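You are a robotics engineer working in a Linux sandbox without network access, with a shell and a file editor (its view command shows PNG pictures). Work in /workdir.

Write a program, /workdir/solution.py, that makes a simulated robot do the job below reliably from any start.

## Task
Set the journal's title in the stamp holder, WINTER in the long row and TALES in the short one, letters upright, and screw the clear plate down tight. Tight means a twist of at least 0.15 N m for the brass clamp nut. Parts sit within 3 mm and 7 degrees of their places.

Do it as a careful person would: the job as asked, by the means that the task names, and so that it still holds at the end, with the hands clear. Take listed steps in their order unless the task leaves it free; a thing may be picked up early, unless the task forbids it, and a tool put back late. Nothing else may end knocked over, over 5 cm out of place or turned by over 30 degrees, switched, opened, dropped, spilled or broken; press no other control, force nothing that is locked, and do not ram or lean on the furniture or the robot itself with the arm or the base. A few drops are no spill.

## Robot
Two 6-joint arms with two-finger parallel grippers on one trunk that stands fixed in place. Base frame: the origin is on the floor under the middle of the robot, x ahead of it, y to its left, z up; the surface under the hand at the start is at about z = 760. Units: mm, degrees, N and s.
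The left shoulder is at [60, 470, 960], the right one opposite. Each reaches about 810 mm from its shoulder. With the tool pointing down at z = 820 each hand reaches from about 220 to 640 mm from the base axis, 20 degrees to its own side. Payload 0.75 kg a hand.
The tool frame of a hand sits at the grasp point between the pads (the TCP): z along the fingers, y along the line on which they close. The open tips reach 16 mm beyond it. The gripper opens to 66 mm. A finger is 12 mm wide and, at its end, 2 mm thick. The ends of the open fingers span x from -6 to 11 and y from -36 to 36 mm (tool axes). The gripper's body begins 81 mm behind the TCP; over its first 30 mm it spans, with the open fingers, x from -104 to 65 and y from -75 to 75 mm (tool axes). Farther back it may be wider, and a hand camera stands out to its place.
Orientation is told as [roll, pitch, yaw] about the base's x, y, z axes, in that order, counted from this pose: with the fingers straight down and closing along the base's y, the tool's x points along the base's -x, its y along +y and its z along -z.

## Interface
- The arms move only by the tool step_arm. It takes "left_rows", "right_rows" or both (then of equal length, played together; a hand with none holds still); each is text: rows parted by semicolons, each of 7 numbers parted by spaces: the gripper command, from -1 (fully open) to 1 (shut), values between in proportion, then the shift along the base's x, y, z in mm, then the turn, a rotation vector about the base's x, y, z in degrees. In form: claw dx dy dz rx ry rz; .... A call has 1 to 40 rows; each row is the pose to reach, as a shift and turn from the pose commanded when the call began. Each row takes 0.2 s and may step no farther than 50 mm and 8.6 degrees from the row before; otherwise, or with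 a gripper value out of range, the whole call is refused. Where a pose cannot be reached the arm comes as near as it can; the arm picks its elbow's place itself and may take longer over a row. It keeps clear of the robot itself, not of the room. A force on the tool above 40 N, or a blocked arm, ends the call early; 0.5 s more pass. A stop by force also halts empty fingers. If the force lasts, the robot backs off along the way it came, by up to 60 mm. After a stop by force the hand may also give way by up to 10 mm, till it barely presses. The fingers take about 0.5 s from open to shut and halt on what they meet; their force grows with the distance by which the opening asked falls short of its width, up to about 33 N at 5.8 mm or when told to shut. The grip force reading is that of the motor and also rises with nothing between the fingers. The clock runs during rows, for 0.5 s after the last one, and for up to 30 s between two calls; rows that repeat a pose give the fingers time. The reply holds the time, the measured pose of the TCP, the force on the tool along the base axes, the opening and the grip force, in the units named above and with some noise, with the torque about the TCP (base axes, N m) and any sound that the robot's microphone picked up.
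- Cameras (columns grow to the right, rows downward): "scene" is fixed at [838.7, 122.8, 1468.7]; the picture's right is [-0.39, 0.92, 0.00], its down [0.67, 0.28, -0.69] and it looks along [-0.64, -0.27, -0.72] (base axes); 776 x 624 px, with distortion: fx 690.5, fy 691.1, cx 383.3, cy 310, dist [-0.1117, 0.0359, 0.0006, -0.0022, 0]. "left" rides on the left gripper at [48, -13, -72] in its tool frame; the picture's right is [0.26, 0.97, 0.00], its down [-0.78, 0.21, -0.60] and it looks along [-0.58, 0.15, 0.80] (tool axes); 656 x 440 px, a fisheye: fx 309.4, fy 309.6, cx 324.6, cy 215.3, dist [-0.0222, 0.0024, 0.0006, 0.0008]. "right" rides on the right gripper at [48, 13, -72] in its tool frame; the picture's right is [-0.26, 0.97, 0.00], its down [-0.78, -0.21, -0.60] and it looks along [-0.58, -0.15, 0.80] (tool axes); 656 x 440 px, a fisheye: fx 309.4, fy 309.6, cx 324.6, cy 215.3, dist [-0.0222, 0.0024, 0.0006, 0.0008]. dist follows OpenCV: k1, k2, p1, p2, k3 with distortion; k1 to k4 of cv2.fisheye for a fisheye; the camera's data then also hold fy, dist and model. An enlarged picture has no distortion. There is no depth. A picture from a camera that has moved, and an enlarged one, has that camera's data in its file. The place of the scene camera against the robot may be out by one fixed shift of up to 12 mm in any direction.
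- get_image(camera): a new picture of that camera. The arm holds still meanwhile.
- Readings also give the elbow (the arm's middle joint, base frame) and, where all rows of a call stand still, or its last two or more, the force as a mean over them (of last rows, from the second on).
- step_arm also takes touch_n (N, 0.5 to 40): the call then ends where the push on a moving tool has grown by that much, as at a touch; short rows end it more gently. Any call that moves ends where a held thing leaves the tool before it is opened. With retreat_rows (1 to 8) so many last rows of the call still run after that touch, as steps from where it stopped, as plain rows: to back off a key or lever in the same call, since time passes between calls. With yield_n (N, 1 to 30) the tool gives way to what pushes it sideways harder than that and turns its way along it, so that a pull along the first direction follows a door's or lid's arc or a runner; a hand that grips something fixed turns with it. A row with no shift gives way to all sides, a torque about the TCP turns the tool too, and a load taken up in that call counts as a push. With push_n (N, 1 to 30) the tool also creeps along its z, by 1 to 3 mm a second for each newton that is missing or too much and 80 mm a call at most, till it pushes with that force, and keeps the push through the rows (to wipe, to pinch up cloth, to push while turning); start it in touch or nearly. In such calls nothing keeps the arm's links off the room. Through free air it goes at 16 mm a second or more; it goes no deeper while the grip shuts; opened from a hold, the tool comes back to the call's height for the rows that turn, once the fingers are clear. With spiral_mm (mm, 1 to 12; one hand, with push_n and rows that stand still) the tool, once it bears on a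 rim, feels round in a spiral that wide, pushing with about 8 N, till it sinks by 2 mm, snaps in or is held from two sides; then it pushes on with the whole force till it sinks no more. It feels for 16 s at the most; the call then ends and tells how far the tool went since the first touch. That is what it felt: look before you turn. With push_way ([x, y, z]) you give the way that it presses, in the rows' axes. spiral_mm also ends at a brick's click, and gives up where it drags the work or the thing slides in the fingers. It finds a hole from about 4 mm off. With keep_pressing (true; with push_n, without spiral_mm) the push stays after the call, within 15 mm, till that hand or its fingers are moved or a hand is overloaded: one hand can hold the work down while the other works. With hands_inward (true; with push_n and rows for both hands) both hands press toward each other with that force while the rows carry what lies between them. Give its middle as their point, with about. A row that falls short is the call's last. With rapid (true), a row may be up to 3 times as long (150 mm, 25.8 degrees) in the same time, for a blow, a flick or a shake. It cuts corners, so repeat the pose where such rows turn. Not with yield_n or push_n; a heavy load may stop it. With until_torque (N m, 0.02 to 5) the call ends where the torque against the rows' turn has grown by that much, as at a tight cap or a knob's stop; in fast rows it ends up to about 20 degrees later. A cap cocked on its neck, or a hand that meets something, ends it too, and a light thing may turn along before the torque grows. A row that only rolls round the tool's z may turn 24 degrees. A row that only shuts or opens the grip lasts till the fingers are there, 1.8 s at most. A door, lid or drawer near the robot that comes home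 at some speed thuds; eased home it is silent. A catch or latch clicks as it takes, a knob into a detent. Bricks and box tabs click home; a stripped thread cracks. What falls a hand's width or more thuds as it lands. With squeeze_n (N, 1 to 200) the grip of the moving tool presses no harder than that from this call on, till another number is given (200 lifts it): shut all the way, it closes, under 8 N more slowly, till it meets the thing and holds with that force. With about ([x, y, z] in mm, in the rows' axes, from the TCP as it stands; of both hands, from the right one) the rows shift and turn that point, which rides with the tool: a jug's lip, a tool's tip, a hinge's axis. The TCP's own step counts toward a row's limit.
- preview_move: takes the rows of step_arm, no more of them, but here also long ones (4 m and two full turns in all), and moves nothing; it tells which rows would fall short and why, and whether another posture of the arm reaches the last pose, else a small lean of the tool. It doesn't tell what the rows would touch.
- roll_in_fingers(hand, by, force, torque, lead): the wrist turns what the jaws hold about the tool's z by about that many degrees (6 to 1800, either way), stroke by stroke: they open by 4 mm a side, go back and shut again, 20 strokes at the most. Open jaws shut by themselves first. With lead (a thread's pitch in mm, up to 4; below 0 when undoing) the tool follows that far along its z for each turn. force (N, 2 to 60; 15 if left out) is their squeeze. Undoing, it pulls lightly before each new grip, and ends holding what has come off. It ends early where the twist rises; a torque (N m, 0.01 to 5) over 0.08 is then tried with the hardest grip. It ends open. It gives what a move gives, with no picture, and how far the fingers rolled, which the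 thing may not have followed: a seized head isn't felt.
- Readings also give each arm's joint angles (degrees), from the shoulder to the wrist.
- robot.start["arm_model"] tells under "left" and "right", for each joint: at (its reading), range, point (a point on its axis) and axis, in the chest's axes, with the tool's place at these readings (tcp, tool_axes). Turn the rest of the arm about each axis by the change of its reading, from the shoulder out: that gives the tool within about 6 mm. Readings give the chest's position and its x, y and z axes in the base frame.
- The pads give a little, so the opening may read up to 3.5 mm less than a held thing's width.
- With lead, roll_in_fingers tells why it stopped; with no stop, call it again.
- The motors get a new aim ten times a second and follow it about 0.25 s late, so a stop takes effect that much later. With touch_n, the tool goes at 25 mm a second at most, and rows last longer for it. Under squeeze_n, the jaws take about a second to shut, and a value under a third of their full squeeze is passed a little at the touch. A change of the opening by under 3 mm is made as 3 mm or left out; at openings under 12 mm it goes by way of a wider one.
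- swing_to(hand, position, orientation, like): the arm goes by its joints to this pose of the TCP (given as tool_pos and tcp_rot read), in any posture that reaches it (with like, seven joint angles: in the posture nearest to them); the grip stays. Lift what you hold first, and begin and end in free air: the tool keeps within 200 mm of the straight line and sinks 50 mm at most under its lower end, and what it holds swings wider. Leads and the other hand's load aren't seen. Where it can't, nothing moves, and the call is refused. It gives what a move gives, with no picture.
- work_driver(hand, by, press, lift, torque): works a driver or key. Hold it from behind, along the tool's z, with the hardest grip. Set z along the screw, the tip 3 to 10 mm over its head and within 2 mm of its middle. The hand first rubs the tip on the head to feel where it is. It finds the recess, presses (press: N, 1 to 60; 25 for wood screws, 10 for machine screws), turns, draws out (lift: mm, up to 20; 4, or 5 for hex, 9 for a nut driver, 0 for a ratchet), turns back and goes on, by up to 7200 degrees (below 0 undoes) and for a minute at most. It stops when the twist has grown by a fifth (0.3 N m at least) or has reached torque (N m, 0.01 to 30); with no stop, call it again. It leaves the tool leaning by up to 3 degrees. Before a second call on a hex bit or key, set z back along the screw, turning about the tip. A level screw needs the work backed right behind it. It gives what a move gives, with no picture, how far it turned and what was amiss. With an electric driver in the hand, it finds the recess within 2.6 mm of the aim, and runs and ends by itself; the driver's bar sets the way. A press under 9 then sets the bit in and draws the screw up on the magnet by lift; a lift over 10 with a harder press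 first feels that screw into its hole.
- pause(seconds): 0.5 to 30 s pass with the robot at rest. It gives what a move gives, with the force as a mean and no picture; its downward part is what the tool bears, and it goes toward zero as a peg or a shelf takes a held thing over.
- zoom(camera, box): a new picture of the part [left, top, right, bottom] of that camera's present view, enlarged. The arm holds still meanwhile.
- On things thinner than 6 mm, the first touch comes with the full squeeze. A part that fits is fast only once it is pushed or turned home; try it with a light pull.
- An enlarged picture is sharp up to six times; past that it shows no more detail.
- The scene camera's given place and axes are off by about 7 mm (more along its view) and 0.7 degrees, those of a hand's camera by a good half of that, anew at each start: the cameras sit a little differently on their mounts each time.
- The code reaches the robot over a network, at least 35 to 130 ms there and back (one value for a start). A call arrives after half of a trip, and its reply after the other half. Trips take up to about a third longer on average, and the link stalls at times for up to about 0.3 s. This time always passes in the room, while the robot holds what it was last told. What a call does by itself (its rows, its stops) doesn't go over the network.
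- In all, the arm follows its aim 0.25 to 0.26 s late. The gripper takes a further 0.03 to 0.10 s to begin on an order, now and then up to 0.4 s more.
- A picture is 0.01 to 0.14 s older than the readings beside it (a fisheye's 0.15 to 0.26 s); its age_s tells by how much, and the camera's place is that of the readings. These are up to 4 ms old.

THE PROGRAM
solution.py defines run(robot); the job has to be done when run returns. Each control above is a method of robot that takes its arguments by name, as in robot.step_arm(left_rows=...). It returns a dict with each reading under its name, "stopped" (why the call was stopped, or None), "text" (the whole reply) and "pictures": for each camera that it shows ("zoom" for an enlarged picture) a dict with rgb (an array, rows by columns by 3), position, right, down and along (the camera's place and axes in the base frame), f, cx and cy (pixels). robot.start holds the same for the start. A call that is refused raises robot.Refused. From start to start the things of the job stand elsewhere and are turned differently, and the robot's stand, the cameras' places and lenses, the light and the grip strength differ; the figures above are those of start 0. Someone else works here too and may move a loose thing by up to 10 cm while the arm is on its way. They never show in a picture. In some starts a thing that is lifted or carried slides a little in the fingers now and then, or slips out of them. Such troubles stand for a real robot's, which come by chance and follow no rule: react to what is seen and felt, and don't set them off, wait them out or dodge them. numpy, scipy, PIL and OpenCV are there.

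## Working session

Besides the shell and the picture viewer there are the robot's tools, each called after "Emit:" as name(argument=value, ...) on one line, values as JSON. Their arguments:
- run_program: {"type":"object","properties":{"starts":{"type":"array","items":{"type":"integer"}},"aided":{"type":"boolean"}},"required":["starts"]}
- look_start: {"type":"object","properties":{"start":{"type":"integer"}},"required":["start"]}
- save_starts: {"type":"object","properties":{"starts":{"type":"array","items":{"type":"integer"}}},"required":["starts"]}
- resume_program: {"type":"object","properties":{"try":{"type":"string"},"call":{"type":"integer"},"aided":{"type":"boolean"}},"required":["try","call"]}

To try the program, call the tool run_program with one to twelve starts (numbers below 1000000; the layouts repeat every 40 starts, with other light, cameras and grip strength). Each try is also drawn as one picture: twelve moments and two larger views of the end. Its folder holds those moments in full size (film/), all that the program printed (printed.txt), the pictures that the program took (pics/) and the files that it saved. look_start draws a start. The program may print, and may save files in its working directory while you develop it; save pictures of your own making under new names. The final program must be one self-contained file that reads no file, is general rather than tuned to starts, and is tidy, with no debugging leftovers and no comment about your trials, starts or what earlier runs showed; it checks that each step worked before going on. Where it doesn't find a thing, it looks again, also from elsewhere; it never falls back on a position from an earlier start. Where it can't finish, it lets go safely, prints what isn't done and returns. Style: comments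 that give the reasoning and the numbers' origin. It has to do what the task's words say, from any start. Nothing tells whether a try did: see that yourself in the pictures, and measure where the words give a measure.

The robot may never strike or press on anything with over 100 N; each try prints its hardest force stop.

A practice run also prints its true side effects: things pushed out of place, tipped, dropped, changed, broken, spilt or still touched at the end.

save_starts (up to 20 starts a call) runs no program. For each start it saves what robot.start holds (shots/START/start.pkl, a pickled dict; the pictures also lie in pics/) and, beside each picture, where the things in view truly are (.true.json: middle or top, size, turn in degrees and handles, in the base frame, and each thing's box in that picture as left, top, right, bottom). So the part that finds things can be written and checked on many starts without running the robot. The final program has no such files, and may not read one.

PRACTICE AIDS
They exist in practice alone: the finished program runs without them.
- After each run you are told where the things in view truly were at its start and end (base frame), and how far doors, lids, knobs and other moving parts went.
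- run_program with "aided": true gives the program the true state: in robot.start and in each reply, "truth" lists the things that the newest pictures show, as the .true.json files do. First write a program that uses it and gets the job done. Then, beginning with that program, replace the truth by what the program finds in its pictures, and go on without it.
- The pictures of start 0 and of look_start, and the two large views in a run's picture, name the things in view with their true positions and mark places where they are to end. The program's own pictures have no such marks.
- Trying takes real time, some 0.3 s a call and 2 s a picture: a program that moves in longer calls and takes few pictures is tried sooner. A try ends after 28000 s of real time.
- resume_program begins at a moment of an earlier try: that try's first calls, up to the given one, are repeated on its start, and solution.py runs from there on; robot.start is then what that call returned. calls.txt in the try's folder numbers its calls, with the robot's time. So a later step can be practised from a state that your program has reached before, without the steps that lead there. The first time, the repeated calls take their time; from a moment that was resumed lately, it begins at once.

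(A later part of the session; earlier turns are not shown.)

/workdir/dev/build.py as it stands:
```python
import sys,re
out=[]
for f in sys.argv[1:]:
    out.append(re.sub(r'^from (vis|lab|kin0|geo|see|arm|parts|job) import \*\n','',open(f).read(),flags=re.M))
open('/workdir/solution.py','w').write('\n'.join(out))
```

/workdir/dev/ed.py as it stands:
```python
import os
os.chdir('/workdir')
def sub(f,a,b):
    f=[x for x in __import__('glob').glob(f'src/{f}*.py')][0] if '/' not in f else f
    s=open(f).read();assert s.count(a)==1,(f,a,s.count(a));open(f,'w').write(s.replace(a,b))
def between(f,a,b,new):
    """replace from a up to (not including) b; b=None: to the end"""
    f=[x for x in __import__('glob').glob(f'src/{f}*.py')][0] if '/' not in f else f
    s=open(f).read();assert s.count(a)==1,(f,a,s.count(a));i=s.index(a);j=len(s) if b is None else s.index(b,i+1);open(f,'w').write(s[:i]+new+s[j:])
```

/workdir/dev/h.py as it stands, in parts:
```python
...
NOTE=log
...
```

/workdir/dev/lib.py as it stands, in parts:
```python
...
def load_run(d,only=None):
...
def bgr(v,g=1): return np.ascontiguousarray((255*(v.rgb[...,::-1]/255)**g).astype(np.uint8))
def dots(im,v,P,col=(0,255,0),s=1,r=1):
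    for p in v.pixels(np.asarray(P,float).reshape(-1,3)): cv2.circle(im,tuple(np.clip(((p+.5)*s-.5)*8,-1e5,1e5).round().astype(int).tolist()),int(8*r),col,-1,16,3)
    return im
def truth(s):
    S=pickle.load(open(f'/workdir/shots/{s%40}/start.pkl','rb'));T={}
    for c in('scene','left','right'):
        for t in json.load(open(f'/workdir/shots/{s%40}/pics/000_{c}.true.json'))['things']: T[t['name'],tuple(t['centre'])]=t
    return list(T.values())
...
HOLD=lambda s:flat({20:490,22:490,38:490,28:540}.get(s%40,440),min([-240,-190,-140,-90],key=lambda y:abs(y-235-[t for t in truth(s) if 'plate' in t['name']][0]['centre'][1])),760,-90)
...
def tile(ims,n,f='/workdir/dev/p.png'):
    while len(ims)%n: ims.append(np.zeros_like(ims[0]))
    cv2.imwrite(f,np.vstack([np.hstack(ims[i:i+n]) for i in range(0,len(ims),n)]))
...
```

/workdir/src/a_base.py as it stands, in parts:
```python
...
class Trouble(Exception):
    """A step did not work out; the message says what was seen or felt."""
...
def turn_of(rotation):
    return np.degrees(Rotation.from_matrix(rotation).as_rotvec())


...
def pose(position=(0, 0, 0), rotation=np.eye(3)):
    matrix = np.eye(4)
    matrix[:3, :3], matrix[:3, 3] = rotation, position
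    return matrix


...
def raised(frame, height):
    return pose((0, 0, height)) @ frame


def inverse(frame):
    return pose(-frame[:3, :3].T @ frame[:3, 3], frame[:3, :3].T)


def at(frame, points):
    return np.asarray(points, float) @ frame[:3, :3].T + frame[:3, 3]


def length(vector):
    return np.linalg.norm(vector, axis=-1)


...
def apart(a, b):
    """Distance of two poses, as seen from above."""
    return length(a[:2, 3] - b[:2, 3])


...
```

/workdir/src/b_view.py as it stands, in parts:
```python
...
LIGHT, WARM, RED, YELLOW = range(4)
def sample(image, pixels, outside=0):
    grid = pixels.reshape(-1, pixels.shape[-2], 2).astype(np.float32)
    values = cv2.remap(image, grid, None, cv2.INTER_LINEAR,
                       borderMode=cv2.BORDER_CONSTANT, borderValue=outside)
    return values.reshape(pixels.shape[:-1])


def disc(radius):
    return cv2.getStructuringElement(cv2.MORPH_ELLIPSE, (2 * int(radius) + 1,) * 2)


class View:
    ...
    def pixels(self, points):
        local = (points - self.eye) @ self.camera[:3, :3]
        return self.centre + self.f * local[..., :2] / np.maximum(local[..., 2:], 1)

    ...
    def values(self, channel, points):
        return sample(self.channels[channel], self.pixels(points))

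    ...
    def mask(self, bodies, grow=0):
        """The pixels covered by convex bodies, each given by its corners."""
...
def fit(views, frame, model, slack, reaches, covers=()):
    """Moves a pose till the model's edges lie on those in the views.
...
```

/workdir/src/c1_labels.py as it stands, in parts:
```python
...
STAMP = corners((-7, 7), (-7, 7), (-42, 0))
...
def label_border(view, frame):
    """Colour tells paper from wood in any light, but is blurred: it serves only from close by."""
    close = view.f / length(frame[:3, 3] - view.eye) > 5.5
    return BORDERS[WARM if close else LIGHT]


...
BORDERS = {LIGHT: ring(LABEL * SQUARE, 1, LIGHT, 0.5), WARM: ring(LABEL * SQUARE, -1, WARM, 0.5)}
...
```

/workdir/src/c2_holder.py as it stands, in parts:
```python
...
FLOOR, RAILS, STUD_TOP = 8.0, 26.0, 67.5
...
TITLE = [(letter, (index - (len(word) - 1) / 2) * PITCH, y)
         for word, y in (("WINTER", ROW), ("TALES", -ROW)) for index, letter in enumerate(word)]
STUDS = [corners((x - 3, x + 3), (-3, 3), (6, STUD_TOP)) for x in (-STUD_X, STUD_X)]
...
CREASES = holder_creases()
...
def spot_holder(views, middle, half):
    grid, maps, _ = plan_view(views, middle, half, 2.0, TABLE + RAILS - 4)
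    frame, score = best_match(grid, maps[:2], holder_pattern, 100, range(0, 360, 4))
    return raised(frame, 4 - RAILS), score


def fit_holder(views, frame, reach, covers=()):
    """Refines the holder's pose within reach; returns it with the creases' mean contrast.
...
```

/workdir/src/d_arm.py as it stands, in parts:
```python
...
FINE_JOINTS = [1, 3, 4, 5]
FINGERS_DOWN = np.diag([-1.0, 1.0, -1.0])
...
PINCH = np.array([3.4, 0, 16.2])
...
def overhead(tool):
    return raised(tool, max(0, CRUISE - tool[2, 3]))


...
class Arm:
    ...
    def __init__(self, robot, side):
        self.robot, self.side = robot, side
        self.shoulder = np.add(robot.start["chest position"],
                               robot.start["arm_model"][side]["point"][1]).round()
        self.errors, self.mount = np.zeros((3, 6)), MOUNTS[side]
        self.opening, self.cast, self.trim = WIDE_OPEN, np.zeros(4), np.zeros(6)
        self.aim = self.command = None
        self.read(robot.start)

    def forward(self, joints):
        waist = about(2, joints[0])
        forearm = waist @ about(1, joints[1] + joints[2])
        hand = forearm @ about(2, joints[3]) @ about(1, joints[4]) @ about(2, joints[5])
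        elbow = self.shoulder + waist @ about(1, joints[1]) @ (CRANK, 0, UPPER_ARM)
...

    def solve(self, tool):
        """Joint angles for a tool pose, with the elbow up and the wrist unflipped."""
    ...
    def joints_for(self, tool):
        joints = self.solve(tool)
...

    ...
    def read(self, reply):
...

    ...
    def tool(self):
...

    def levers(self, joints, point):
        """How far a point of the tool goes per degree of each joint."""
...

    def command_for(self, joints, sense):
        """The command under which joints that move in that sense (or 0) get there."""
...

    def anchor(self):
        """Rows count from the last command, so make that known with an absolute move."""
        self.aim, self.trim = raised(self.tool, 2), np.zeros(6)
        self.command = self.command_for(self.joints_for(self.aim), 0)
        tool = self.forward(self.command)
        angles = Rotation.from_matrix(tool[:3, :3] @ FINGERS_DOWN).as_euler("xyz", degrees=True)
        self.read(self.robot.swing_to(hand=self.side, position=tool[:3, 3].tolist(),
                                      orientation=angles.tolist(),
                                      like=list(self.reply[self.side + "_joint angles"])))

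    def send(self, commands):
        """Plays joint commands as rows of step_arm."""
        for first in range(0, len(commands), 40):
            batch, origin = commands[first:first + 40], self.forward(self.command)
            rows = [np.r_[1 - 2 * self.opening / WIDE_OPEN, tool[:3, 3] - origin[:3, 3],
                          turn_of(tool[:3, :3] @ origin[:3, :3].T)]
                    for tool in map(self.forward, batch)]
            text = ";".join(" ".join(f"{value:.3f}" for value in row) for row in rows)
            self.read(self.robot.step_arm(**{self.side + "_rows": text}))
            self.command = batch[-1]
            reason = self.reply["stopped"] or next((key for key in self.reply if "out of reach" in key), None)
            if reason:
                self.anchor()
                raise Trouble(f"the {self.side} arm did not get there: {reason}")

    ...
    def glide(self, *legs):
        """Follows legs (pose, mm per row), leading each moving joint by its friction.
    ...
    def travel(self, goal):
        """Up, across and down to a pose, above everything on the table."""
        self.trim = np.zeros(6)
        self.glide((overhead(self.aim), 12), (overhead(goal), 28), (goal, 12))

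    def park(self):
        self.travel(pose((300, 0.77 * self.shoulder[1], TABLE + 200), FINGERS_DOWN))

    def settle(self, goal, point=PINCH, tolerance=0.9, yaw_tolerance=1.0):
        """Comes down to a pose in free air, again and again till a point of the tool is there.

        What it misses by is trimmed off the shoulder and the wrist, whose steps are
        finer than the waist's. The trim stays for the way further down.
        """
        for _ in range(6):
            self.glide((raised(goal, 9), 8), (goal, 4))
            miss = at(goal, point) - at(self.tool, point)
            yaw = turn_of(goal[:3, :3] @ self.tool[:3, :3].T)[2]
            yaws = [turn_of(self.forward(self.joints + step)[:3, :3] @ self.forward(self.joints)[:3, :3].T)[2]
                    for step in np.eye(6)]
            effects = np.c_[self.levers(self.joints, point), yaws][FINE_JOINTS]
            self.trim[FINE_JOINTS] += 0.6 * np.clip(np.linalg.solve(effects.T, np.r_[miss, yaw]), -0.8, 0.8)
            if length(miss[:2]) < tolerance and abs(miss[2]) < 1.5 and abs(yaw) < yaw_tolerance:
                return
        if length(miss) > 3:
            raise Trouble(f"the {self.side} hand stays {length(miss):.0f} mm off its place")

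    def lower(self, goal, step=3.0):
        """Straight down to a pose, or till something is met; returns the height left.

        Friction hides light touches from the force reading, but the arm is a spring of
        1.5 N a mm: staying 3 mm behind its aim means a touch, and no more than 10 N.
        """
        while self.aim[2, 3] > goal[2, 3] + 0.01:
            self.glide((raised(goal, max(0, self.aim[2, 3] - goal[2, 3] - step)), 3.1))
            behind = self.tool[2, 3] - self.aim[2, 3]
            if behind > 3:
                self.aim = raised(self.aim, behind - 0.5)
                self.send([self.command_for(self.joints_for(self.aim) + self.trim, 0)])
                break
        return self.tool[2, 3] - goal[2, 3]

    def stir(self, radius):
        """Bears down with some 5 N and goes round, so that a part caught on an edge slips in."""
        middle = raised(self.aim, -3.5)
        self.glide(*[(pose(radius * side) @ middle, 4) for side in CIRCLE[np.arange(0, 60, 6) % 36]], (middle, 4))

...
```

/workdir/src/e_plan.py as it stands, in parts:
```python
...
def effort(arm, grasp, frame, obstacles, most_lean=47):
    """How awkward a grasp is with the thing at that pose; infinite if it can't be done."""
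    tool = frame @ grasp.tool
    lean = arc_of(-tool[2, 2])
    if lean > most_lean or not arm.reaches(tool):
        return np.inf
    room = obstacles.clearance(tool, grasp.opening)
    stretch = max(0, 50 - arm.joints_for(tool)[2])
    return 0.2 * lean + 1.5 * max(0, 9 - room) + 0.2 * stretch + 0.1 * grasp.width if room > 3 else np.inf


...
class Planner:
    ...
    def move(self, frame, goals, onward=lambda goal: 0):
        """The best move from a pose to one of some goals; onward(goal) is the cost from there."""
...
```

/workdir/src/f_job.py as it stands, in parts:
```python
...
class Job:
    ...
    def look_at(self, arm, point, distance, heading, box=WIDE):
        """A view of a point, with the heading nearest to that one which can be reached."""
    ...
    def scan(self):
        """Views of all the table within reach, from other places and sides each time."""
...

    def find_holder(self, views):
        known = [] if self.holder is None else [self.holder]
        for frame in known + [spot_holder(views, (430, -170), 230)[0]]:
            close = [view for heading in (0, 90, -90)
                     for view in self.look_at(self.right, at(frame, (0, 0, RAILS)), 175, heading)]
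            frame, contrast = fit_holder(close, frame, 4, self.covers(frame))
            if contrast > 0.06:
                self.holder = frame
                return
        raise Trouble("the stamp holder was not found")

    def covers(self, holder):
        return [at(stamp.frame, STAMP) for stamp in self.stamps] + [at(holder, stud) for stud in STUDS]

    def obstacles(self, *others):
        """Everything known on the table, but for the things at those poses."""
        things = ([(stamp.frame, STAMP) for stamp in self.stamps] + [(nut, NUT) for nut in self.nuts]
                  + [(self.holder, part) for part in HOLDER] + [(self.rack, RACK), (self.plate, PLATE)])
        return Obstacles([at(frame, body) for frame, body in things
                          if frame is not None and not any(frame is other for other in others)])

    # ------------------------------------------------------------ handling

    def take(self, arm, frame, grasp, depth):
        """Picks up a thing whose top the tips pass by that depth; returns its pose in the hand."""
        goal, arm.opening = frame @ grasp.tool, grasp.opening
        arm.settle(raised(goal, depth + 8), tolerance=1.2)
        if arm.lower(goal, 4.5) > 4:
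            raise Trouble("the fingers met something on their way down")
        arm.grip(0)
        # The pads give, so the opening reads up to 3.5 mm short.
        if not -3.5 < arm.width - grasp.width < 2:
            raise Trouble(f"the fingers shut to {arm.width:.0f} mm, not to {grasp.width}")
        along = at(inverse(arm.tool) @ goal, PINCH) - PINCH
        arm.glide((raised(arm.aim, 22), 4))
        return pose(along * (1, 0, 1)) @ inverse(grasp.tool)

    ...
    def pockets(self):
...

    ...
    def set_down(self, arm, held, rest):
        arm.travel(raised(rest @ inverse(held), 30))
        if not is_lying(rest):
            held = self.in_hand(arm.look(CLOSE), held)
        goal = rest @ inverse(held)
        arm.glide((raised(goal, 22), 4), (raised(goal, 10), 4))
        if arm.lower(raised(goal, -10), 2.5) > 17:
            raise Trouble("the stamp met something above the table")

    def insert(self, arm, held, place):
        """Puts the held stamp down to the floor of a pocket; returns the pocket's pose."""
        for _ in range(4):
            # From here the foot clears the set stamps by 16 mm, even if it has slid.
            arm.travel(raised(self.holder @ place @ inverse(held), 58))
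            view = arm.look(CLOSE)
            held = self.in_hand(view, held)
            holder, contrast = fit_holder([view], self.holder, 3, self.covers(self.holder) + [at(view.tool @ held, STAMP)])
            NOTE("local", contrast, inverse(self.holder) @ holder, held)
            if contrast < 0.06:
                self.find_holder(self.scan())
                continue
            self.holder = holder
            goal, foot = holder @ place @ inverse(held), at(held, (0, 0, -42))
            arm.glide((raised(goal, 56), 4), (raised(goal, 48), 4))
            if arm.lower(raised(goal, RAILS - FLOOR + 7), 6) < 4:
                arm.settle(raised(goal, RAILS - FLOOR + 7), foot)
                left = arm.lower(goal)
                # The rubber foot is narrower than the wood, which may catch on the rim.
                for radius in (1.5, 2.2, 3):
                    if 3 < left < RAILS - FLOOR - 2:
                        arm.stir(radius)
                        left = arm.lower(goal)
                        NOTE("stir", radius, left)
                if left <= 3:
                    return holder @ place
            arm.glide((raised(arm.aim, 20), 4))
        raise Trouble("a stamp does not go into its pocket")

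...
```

```bash
cd /workdir/dev; cat > t.py <<'EOF'
from lib import *
D,A,_=load_run('016_start3',lambda i,p:False);a=A['right'];C={c[0]:c for c in D['calls']}
for n,mode,nl,sp,q,j,aim,T,F in D['log'][32:64]+D['log'][64:72]+D['log'][88:96]:
    c=C[n][7]['right'][1];print(n,mode,nl,round(sp),'q-tg',(j-q)[[1,2,4]],'q-cmd',(j-c)[[1,2,4]],'dz %.1f'%(T[2,3]-aim[2,3]),F,C[n][2]['time'],C[n][2]['right_elbow'][2])
EOF
python3 t.py
```

```text
39 relax 2 4 q-tg [-0.67 -0.23 -0.05] q-cmd [ 0.8   2.18 -1.98] dz 8.0 [-8.2, -13.6, -1.8] 62.5 1084.3
40 relax 1 5 q-tg [-0.4  -0.92  0.46] q-cmd [ 1.17  0.34 -0.42] dz 8.9 [-6.0, -8.2, -1.4] 63.8 1082.1
41 relax 1 5 q-tg [-0.2  -1.16  0.86] q-cmd [1.4  0.04 0.01] dz 8.1 [-8.5, -14.3, -1.8] 65.1 1080.9
42 relax 1 5 q-tg [-0.21 -0.02  0.23] q-cmd [ 1.43  1.12 -0.6 ] dz 2.2 [-4.4, -9.1, -2.9] 66.3 1080.9
43 keep 2 4 q-tg [-0.35 -0.79  0.7 ] q-cmd [ 1.01 -2.95  3.44] dz 7.7 [8.9, 13.3, 1.4] 68.3 1083.1
44 keep 1 5 q-tg [-0.44 -1.07  0.84] q-cmd [ 2.12 -0.24  0.14] dz 10.1 [6.7, 11.8, 0.8] 69.2 1083.1
45 keep 1 5 q-tg [ 0.86 -1.19  1.05] q-cmd [ 3.46 -0.43  0.37] dz -2.5 [-6.2, -11.8, 0.5] 70.0 1076.1
46 keep 1 5 q-tg [ 0.81 -0.8   0.58] q-cmd [ 1.45 -0.1  -0.07] dz -4.0 [4.2, 6.3, 1.7] 70.9 1076.1
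47 none 2 4 q-tg [ 0.79 -0.55  0.4 ] q-cmd [ 1.16 -3.15  3.32] dz -5.1 [10.6, 17.7, -0.3] 72.9 1076.1
48 none 1 5 q-tg [ 0.83 -0.66  0.42] q-cmd [ 2.39  0.6  -0.47] dz -4.9 [8.8, 14.0, -0.2] 73.7 1077.1
49 none 1 5 q-tg [0.68 0.03 0.1 ] q-cmd [ 2.28  1.23 -0.75] dz -7.0 [11.1, 18.5, -1.4] 74.6 1077.1
50 none 1 5 q-tg [0.42 0.16 0.05] q-cmd [ 2.06  1.3  -0.77] dz -5.1 [9.7, 17.6, 0.1] 75.4 1077.1
51 half 2 4 q-tg [ 0.03 -0.06 -0.06] q-cmd [ 1.39 -2.22  2.68] dz -0.0 [9.7, 15.5, 0.4] 77.4 1080.0
52 half 1 5 q-tg [ 0.04 -0.49  0.23] q-cmd [ 2.1   0.55 -0.57] dz 2.2 [8.2, 14.7, 1.0] 78.2 1080.0
53 half 1 5 q-tg [-0.1 -0.   0.1] q-cmd [ 2.    0.98 -0.66] dz 1.0 [-4.1, -7.4, 0.2] 79.1 1080.0
54 half 1 5 q-tg [-0.1   0.04  0.23] q-cmd [ 1.04  0.95 -0.5 ] dz 0.8 [4.5, 8.1, 1.8] 79.9 1080.0
55 slow 2 4 q-tg [-0.55  0.72 -0.45] q-cmd [ 0.31 -1.65  2.39] dz 1.8 [-3.5, -5.6, -0.8] 83.3 1083.0
56 slow 1 5 q-tg [-0.56 -0.47  0.22] q-cmd [ 1.01  0.8  -0.67] dz 8.1 [-9.6, -14.6, -0.9] 85.6 1082.9
57 slow 1 5 q-tg [-0.16  0.59 -0.28] q-cmd [ 1.44  1.78 -1.14] dz -1.4 [-4.2, -7.6, -2.7] 87.8 1081.0
58 slow 1 5 q-tg [-0.17 -0.12  0.3 ] q-cmd [ 1.46  1.01 -0.53] dz 2.4 [-5.9, -8.9, -2.2] 90.1 1081.0
59 down 2 4 q-tg [-0.29 -0.55  0.56] q-cmd [ 1.08 -2.71  3.3 ] dz 5.8 [9.4, 16.2, 0.6] 92.1 1082.1
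60 down 1 5 q-tg [ 0.08 -0.18  0.28] q-cmd [ 2.64  0.64 -0.43] dz 0.2 [0.3, 0.5, 2.4] 92.9 1080.0
61 down 1 5 q-tg [0.04 0.03 0.01] q-cmd [ 0.65  0.79 -0.66] dz -0.6 [1.7, 2.6, 3.7] 93.8 1080.0
62 down 1 5 q-tg [-0.02  0.41 -0.21] q-cmd [ 0.62  1.11 -0.86] dz -1.9 [2.7, 2.4, 3.2] 94.6 1079.1
63 keep 2 12 q-tg [-0.51  0.57 -0.25] q-cmd [-0.14 -2.03  2.68] dz 2.2 [10.2, 15.6, 0.5] 96.2 1084.0
64 keep 1 13 q-tg [-0.55  0.63 -0.27] q-cmd [ 2.01  1.46 -0.98] dz 2.3 [9.6, 16.5, 0.5] 97.0 1084.0
65 keep 1 13 q-tg [ 0.42 -0.09  0.03] q-cmd [ 3.02  0.67 -0.65] dz -3.8 [-5.1, -7.7, 0.1] 98.2 1077.9
66 keep 1 13 q-tg [ 0.43 -0.16  0.09] q-cmd [ 1.07  0.54 -0.55] dz -3.5 [3.3, 5.7, 1.3] 99.2 1077.9
67 keep 2 2 q-tg [-1.04  0.04  0.05] q-cmd [-0.67 -2.56  2.97] dz 10.3 [5.5, 10.1, 2.4] 102.2 1086.1
68 keep 1 2 q-tg [-1.05  0.58 -0.11] q-cmd [ 1.51  1.41 -0.82] dz 7.6 [7.5, 12.4, 1.3] 103.7 1086.1
69 keep 1 2 q-tg [-0.75  1.4  -0.73] q-cmd [ 1.85  2.15 -1.41] dz 0.3 [1.9, 1.9, 3.3] 105.1 1084.1
70 keep 1 2 q-tg [-0.13  0.58 -0.09] q-cmd [ 0.51  1.28 -0.74] dz -1.7 [-2.8, -4.6, 1.4] 106.5 1081.0
72 relax 2 4 q-tg [ 0.26 -0.48  0.64] q-cmd [ 1.91  1.44 -1.14] dz -0.1 [-2.3, -2.2, -2.0] 116.6 1098.1
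73 relax 1 5 q-tg [0.19 0.11 0.26] q-cmd [ 1.79  1.18 -0.62] dz -2.5 [-5.0, -4.4, -3.2] 117.9 1098.1
74 relax 1 5 q-tg [-0.05  0.17  0.02] q-cmd [ 1.57  1.2  -0.84] dz -0.4 [10.8, 8.8, 1.1] 119.1 1098.1
75 relax 1 5 q-tg [-0.15  0.51  0.06] q-cmd [ 1.5   1.5  -0.78] dz -1.2 [-4.2, -3.9, -2.2] 120.3 1098.1
76 keep 2 4 q-tg [ 0.05 -0.52  0.61] q-cmd [ 1.06 -2.16  3.03] dz 2.2 [1.9, 1.8, 4.0] 122.4 1099.0
77 keep 1 5 q-tg [ 0.01 -0.25  0.3 ] q-cmd [ 0.65  0.38 -0.4 ] dz 1.2 [1.4, 0.4, 2.4] 123.2 1098.0
78 keep 1 5 q-tg [-0.19  0.48 -0.15] q-cmd [ 0.47  1.07 -0.83] dz -0.6 [2.9, 1.9, 1.8] 124.0 1098.0
79 keep 1 5 q-tg [-0.25  0.38 -0.07] q-cmd [ 0.44  0.92 -0.73] dz 0.5 [1.8, 2.3, 2.4] 124.9 1098.0
96 keep 2 12 q-tg [ 0.37  0.52 -0.39] q-cmd [ 0.42 -1.56  2.21] dz -6.4 [6.7, 5.3, 1.6] 151.0 1096.9
97 keep 1 13 q-tg [ 0.29  0.79 -0.5 ] q-cmd [ 0.93  1.42 -1.2 ] dz -7.0 [7.2, 4.5, 1.4] 151.9 1097.0
98 keep 1 13 q-tg [ 0.08  0.57 -0.44] q-cmd [ 0.74  1.16 -1.11] dz -3.8 [5.0, 3.1, 2.6] 152.7 1096.9
99 keep 1 13 q-tg [ 0.04  0.28 -0.11] q-cmd [ 0.73  0.82 -0.76] dz -1.9 [-1.4, -1.8, 0.4] 153.6 1097.0
100 keep 2 2 q-tg [0.1  0.05 0.57] q-cmd [ 0.15 -2.03  3.17] dz -1.2 [-4.9, -3.0, 1.2] 156.7 1098.9
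101 keep 1 2 q-tg [0.01 0.37 0.2 ] q-cmd [ 0.64  1.   -0.5 ] dz -2.0 [4.8, 2.7, 1.8] 158.1 1098.9
102 keep 1 2 q-tg [-0.01 -0.03  0.34] q-cmd [ 0.65  0.55 -0.33] dz 0.3 [1.8, 0.0, 2.4] 159.6 1097.9
103 keep 1 2 q-tg [0.12 0.02 0.3 ] q-cmd [ 0.8   0.57 -0.36] dz -1.3 [0.6, 0.2, 2.0] 161.0 1096.0
```

```bash
cd /workdir/dev
cat > t.py <<'EOF'
from lib import *
import collections
D,A,_=load_run('016_start3',lambda i,p:False);G=collections.defaultdict(list)
print([ (j['range']) for j in [D['start']['arm_model']['right']]])
for s in range(40):
    H=HOLD(s);t=[t for t in truth(s) if 'holder' in t['name']];G[tuple(H[:2,3])].append((s,t[0]['centre'][:2]==list(H[:2,3]) if t else '?'))
for k,v in sorted(G.items()):
    o=[]
    for dy in(75,-75):
        for a in A.values():
            T=pose((k[0],k[1]+dy,835),FINGERS_DOWN);o.append((a.side[0],round(length(T[:2,3]-a.shoulder[:2])),round(a.solve(T)[2])))
    print(k,len(v),[x[0] for x in v],all(x[1] for x in v),o)
EOF
python3 t.py
```

```text
[[[-175.0, 175.0], [-104.0, 70.0], [0.0, 0.0], [2.0, 178.0], [-175.0, 175.0], [-105.0, 126.0], [-175.0, 175.0]]]
(np.float64(440.0), np.float64(-240.0)) 16 [3, 4, 8, 9, 13, 14, 16, 17, 18, 19, 21, 23, 27, 29, 31, 32] True [('l', 740, 11), ('r', 487, 82), ('l', 872, 11), ('r', 410, 104)]
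(np.float64(440.0), np.float64(-190.0)) 2 [25, 35] True [('l', 698, 11), ('r', 520, 71), ('l', 827, 11), ('r', 432, 99)]
(np.float64(440.0), np.float64(-140.0)) 16 [0, 1, 2, 5, 6, 7, 10, 11, 12, 15, 24, 26, 30, 34, 37, 39] True [('l', 656, 11), ('r', 555, 56), ('l', 783, 11), ('r', 458, 91)]
(np.float64(440.0), np.float64(-90.0)) 2 [33, 36] True [('l', 616, 11), ('r', 593, 30), ('l', 740, 11), ('r', 487, 82)]
(np.float64(490.0), np.float64(-190.0)) 3 [20, 22, 38] True [('l', 726, 11), ('r', 558, 55), ('l', 852, 11), ('r', 476, 86)]
(np.float64(540.0), np.float64(-140.0)) 1 [28] True [('l', 719, 11), ('r', 628, 11), ('l', 836, 11), ('r', 544, 61)]
```

```bash
cd /workdir/dev; cat > t_hl.py <<'EOF'
from lib import *
def labels(places):
    def model(view,frame):
        b=label_border(view,frame@pose((0,0,50)))[::2];return np.vstack([b+np.r_[p,np.zeros(7)] for p in places])
    return model
for run in sys.argv[1:]:
    D,A,V=load_run(run,lambda i,p:p['tag']=='insert');a=A['right'];H0=D['snaps']['survey']['job']['holder'];C={c[0]:c for c in D['calls']}
    mv=[l for l in D['log'] if l[1]=='move']
    for v in V:
        n=v.extra['call'];m=[l for l in mv if l[0]<n][-1];S=D['snaps'][m[0]];loc=[l for l in D['log'] if l[1]=='local' and l[0]==n][0];held=loc[4]
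        if [w for w in V if w.extra['call']>n and not any(n<l[0]<w.extra['call'] for l in mv)]: continue
        end=[c for c in D['calls'] if c[0]>n and 'let_go' in c[5]]
        if not end: continue
        a.read(C[end[0][0]-1][2]);mid=at(a.tool@held,(0,0,-32))
        st=[s['frame'] for s in S['stamps'] if apart(s['frame'],H0)<60];place=at(inverse(S['job']['holder']),m[6][:3,3])
        pl=[min([(x,y,50) for _,x,y in TITLE],key=lambda p:length(at(H0,p)-f[:3,3])) for f in st]
        cov=[at(f,STAMP) for f in st]+[at(H0,s) for s in STUDS]+[at(v.tool@held,STAMP)]
        h1,c=fit_holder([v],H0,3,cov);h2,c2=fit_holder([v,v],H0,3,cov);o=[at(inverse(h),mid)-place+(0,0,32) for h in(h1,h2)]
        if pl:
            h3,sh,cnt=fit([v],h1,labels(pl),(4,.5,2,.01,.01,.05),(4,2,1),cov[-1:]);o+=[at(inverse(h3),mid)-place+(0,0,32),round(sh,2),cnt]
        print(m[2],round(c,2),*o)
EOF
python3 t_hl.py 013_start0 015_start28 015_start4 015_start3
```

```text
W 0.11 [-0.02 -0.13  1.5 ] [ 0.11 -0.15  1.3 ]
N 0.11 [-0.35  0.22  0.66] [-0.35  0.22  0.46] [-0.64  0.36 -0.4 ] 1.0 46
T 0.11 [ 0.71 -0.08  1.45] [ 0.71 -0.08  1.45] [ 0.71 -0.08  1.45] 0.0 0
E 0.1 [-0.75  0.29  0.94] [-0.88  0.14  0.14] [-0.83 -0.38 -1.1 ] 0.74 68
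T 0.11 [-0.34  0.13  1.75] [-0.34  0.13  1.75] [-0.92 -0.17  3.07] 0.63 57
I 0.1 [0.03 0.61 0.32] [-0.43  0.48 -0.08] [-0.14  0.67 -0.92] 0.64 79
R 0.1 [0.04 0.46 2.13] [-0.03  0.38  1.73] [0.08 0.23 0.89] 0.74 53
A 0.12 [-0.22 -0.03  2.06] [-0.12 -0.03  1.66] [ 0.35 -0.06  0.11] 0.64 132
E 0.12 [-0.49  0.06  1.8 ] [-0.49  0.06  1.8 ] [-0.66  0.13  1.77] 0.56 105
S 0.1 [-1.54  0.14  2.23] [-1.48  0.16  1.63] [-0.85 -0.1   2.95] 0.78 128
W 0.13 [-0.3   0.5   1.31] [-0.3   0.5   1.31]
T 0.11 [0.31 0.42 0.08] [0.35 0.51 0.48] [0.55 0.51 0.16] 1.0 46
T 0.13 [ 0.33 -0.3   0.25] [ 0.33 -0.3   0.05] [ 0.57 -0.34  0.2 ] 1.0 46
I 0.11 [-0.26 -0.52  1.75] [-0.36 -0.52  1.95] [-0.25 -0.55  1.17] 0.85 104
N 0.11 [-0.08  0.34  0.11] [-0.11  0.43  0.51] [-0.09  0.27 -1.11] 0.98 121
E 0.11 [-0.01  0.38  0.27] [0.12 0.34 0.67] [-1.28  0.36 -1.08] 0.72 21
R 0.09 [ 0.25 -0.39 -1.02] [ 0.31 -0.34 -0.82] [ 0.23 -0.44 -0.34] 1.0 72
A 0.12 [ 0.29 -0.59 -1.35] [ 0.12 -0.62 -0.95] [ 0.75 -0.6  -2.48] 0.91 189
W 0.11 [ 0.09 -0.35  1.  ] [ 0.09 -0.35  1.  ]
N 0.11 [ 0.48 -0.34  1.45] [ 0.48 -0.34  1.45] [ 0.52 -0.21  1.42] 1.0 18
T 0.1 [-1.16 -0.01 -0.42] [-1.16 -0.01 -0.42] [-0.5   0.05 -0.05] 1.0 46
E 0.09 [-0.04  0.76  0.96] [-0.04  0.76  1.16] [-0.75  0.99 -0.67] 0.83 39
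I 0.11 [ 0.29 -0.3   0.53] [ 0.29 -0.3   0.73]
N 0.13 [ 0.48 -0.64  0.33] [ 0.35 -0.65  0.53] [-0.34 -0.3   1.03] 1.0 46
T 0.12 [0.52 0.16 0.01] [0.52 0.16 0.01] [0.52 0.16 0.01] 0.0 0
```

```bash
cd /workdir/dev; cat > t.py <<'EOF'
from lib import *
D,A,V=load_run('015_start28',lambda i,p:i in(72,75));H0=D['snaps']['survey']['job']['holder'];ims=[]
for v in V:
    n=v.extra['call'];m=[l for l in D['log'] if l[1]=='move' and l[0]<n][-1];S=D['snaps'][m[0]];held=[l for l in D['log'] if l[1]=='local' and l[0]==n][0][4]
    st=[s['frame'] for s in S['stamps'] if apart(s['frame'],H0)<60];cov=[at(f,STAMP) for f in st]+[at(H0,s) for s in STUDS]+[at(v.tool@held,STAMP)]
    H=S['job']['holder'];print((inverse(H0)@H)[:3,3]);px=v.pixels(at(H,CREASES[:,:3]));hid=cv2.dilate(v.hidden|v.mask(cov),disc(8));sh=sample(hid,px[None],1)[0]==0
    im=bgr(v,.7);dots(im,v,at(H,CREASES[sh,:3]));dots(im,v,at(H,np.vstack([BORDERS[WARM][::4,:3]+(x,y,50) for _,x,y in TITLE])),(0,0,255));ims.append(im);print(np.bincount(CREASES[sh,9].astype(int)))
tile(ims,2)
EOF
python3 t.py
```

```text
[-0.  -0.5  0. ]
[23 14 23 13  0  2  0  2  0  9  2 12]
[-0.  -0.5  0. ]
[24 14 23 14  0  3  0  3  0 10  2 14  2  1  1  1]
```

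View /workdir/dev/p.png

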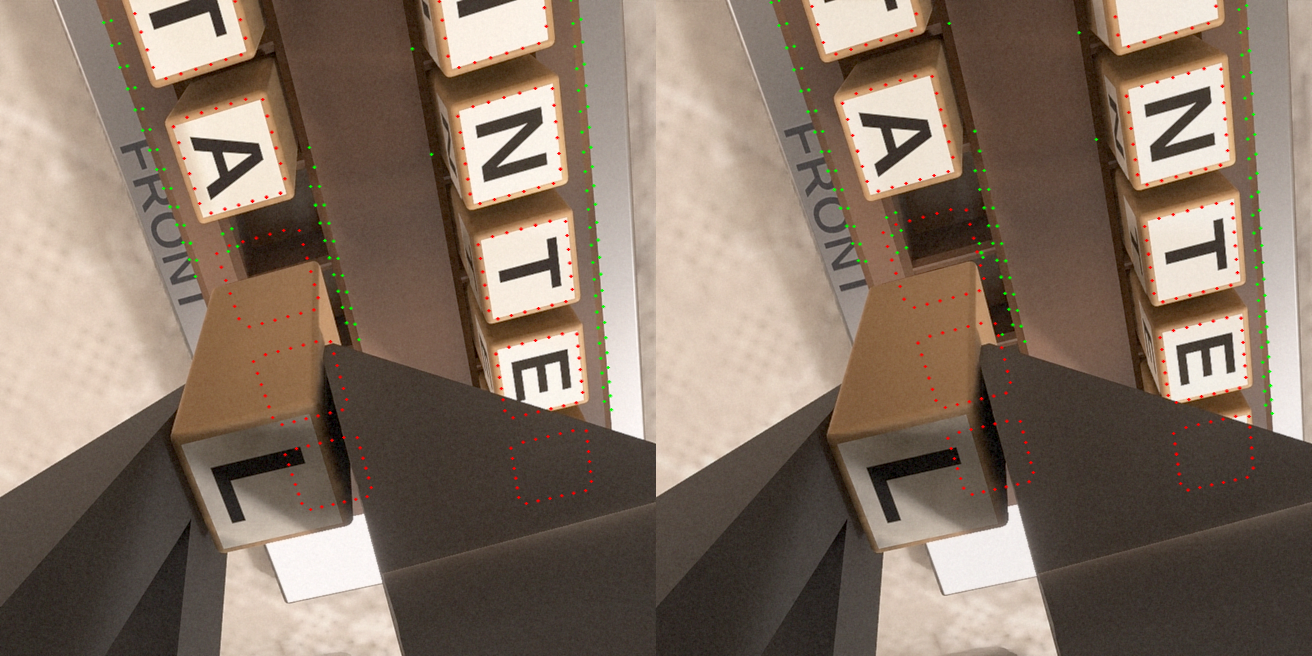

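```bash
cd /workdir/dev; python3 - <<'EOF'
from ed import *
between('d_','    def anchor(self):','    def send(self','''    def anchor(self):
        """Rows count from the last command, so make that known with an absolute move."""
        self.aim, self.trim = raised(self.tool, 2), np.zeros(6)
        self.swing(self.command_for(self.joints_for(self.aim), 0))

    def swing(self, command):
        tool, self.command = self.forward(command), command
        angles = Rotation.from_matrix(tool[:3, :3] @ FINGERS_DOWN).as_euler("xyz", degrees=True)
        self.read(self.robot.swing_to(hand=self.side, position=tool[:3, 3].tolist(),
                                      orientation=angles.tolist(),
                                      like=list(self.reply[self.side + "_joint angles"])))
        self.drift = 0

''')
sub('d_','''            self.command = batch[-1]
''','''            self.command, self.drift = batch[-1], self.drift + 0.012
''')
sub('d_','''        self.aim = self.command = None
''','''        self.aim, self.command, self.drift = None, None, 0
''')
sub('d_','''(overhead(goal), 28), (goal, 12))
''','''(overhead(goal), 28), (goal, 12))
        # The robot's idea of the last command creeps away from ours with every call.
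        if self.drift > 0.12:
            self.swing(self.command)
''')
between('d_','    def settle(self','    def stir(','''    def settle(self, goal, point=PINCH, tolerance=0.9, yaw_tolerance=1.0):
        """Comes down to a pose in free air, again and again till a point of the tool is there.

        What it misses by is trimmed off the shoulder and the wrist, whose steps are
        finer than the waist's. The trim stays for the way further down.
        """
        for attempt in range(6):
            self.glide((raised(goal, 9), 8), (goal, 4))
            # The height scatters most and matters least, so it is trimmed by half only.
            miss = (at(goal, point) - at(self.tool, point)) * (1, 1, 0.5)
            yaw = turn_of(goal[:3, :3] @ self.tool[:3, :3].T)[2]
            yaws = [turn_of(self.forward(self.joints + step)[:3, :3] @ self.forward(self.joints)[:3, :3].T)[2]
                    for step in np.eye(6)]
            effects = np.c_[self.levers(self.joints, point), yaws][FINE_JOINTS]
            self.trim[FINE_JOINTS] += 0.6 * np.clip(np.linalg.solve(effects.T, np.r_[miss, yaw]), -0.8, 0.8)
            if length(miss[:2]) < tolerance and abs(miss[2]) < 2 and abs(yaw) < yaw_tolerance:
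                return
        if length(miss) > 5:
            raise Trouble(f"the {self.side} hand stays {length(miss):.0f} mm off its place")

    def lower(self, goal, step=4.0):
        """Straight down to a pose, or till something is met; returns the height left.

        Friction hides light touches from the force reading, but the arm is a spring of
        1.5 N a mm, and in free air it sticks for 6 mm at most: staying further behind
        its aim means a touch, of some 10 N.
        """
        while (left := self.tool[2, 3] - goal[2, 3]) > 1.5:
            behind = self.tool[2, 3] - self.aim[2, 3]
            if behind > 6.5:
                self.aim = raised(self.aim, behind - 0.5)
                self.send([self.command_for(self.joints_for(self.aim) + self.trim, 0)])
                break
            self.glide((raised(goal, left - behind - np.clip(min(step, 8 - behind), 2, max(left, 2))), 4.1))
        return left

''')
sub('e_','''    stretch = max(0, 50 - arm.joints_for(tool)[2])
    return 0.2 * lean + 1.5 * max(0, 9 - room) + 0.2 * stretch''','''    # With the elbow bent by under 55 degrees the shoulder sticks and slips by several mm.
    stretch = max(0, 58 - arm.joints_for(tool)[2])
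    return 0.2 * lean + 1.5 * max(0, 9 - room) + 0.5 * stretch''')
s=open('src/c2_holder.py').read();open('src/c2_holder.py','w').write(s+'''

def label_edges(places):
    """An edge model of the labels of the stamps in some pockets."""
    def model(view, frame):
        border = label_border(view, raised(frame, FLOOR + 42))[::2]
        return np.vstack([border + np.r_[x, y, FLOOR + 42, np.zeros(7)] for x, y in places])
    return model
''')
between('f_','    def find_holder(self','    def obstacles(','''    def find_holder(self, views):
        known = [] if self.holder is None else [self.holder]
        for frame in known + [spot_holder(views, (430, -170), 230)[0]]:
            close = [view for heading in (0, 90, -90)
                     for view in self.look_at(self.right, at(frame, (0, 0, RAILS)), 175, heading)]
            if self.measure_holder(close, frame, 4):
                return
        raise Trouble("the stamp holder was not found")

    def measure_holder(self, views, near, reach, covers=()):
        """Brings the holder's pose up to date, if the views show it near that pose."""
        standing = [stamp.frame for stamp in self.stamps]
        frame, contrast = fit_holder(views, near, reach, [*covers, *(at(near, stud) for stud in STUDS),
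                                                         *(at(frame, STAMP) for frame in standing)])
        # In place the contrast is about 0.1.
        if contrast < 0.06:
            return False
        filled = [(x, y) for _, x, y in TITLE if any(apart(near @ pose((x, y, 0)), other) < 5 for other in standing)]
        if filled:
            # Set stamps hide the creases across the rows, but their labels do as well.
            shifted, _, count = fit(views, frame, label_edges(filled), (4, *[0.01] * 5), (4, 2, 1), covers)
            frame = shifted if count > 25 else frame
        NOTE("local", contrast, inverse(near) @ frame)
        self.holder = frame
        return True

''')
between('f_','            holder, contrast = fit_holder([view]','        raise Trouble("a stamp does not go','''            NOTE("held", held)
            if not self.measure_holder([view], self.holder, 3, [at(view.tool @ held, STAMP)]):
                self.find_holder(self.scan())
                continue
            goal, foot = self.holder @ place @ inverse(held), at(held, (0, 0, -42))
            # The gap to a neighbour is 3 mm; the pocket's rim is RAILS - FLOOR above the goal.
            arm.settle(raised(goal, 49), foot, 1.5)
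            if arm.lower(raised(goal, RAILS - FLOOR + 12), 7) < 3:
                arm.settle(raised(goal, RAILS - FLOOR + 6), foot)
                left = arm.lower(goal)
                # The rubber foot is narrower than the wood, which may catch on the rim.
                for radius in (1.5, 2.2, 3):
                    if 4 < left < RAILS - FLOOR - 2.5:
                        arm.stir(radius)
                        left = arm.lower(goal)
                        NOTE("stir", radius, left)
                if left < 6:
                    return self.holder @ place
            arm.glide((raised(arm.aim, 20), 4))
''')
sub('f_','arm.lower(goal, 4.5) > 4','arm.lower(goal, 6) > 4')
sub('f_','arm.lower(raised(goal, -10), 2.5) > 17','arm.lower(raised(goal, -10), 3) > 17')
EOF
python3 build.py ../src/*.py h.py e7.py; python3 t_plan.py 0 28 33
```

```text
0 18 3s W0 N30 T15 E15 T15 IL0(244,0) I0 RL0(244,0) R0 AL0(244,0) A0 EL15(244,0) E0 SL0(244,0) S0 _L0e(286,-66) _45(308,-32) L0
28 19 3s W30 T30 T30 IL0(340,0) I30 NL15(340,0) N15 EL0(340,0) E15 RL0(340,0) R0 AL0(340,0) A15 LL0(340,0) L0 EL30(340,0) E0 SL0(340,0) S0
33 19 4s W15 N30 T30 IL0(244,0) I0 EL0(244,0) E0 RL0(244,0) R0 TL0(308,0) T0 AL0(308,0) A0 LL0(244,0) L0 EL0(244,0) E0 SL0(244,0) S0
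```

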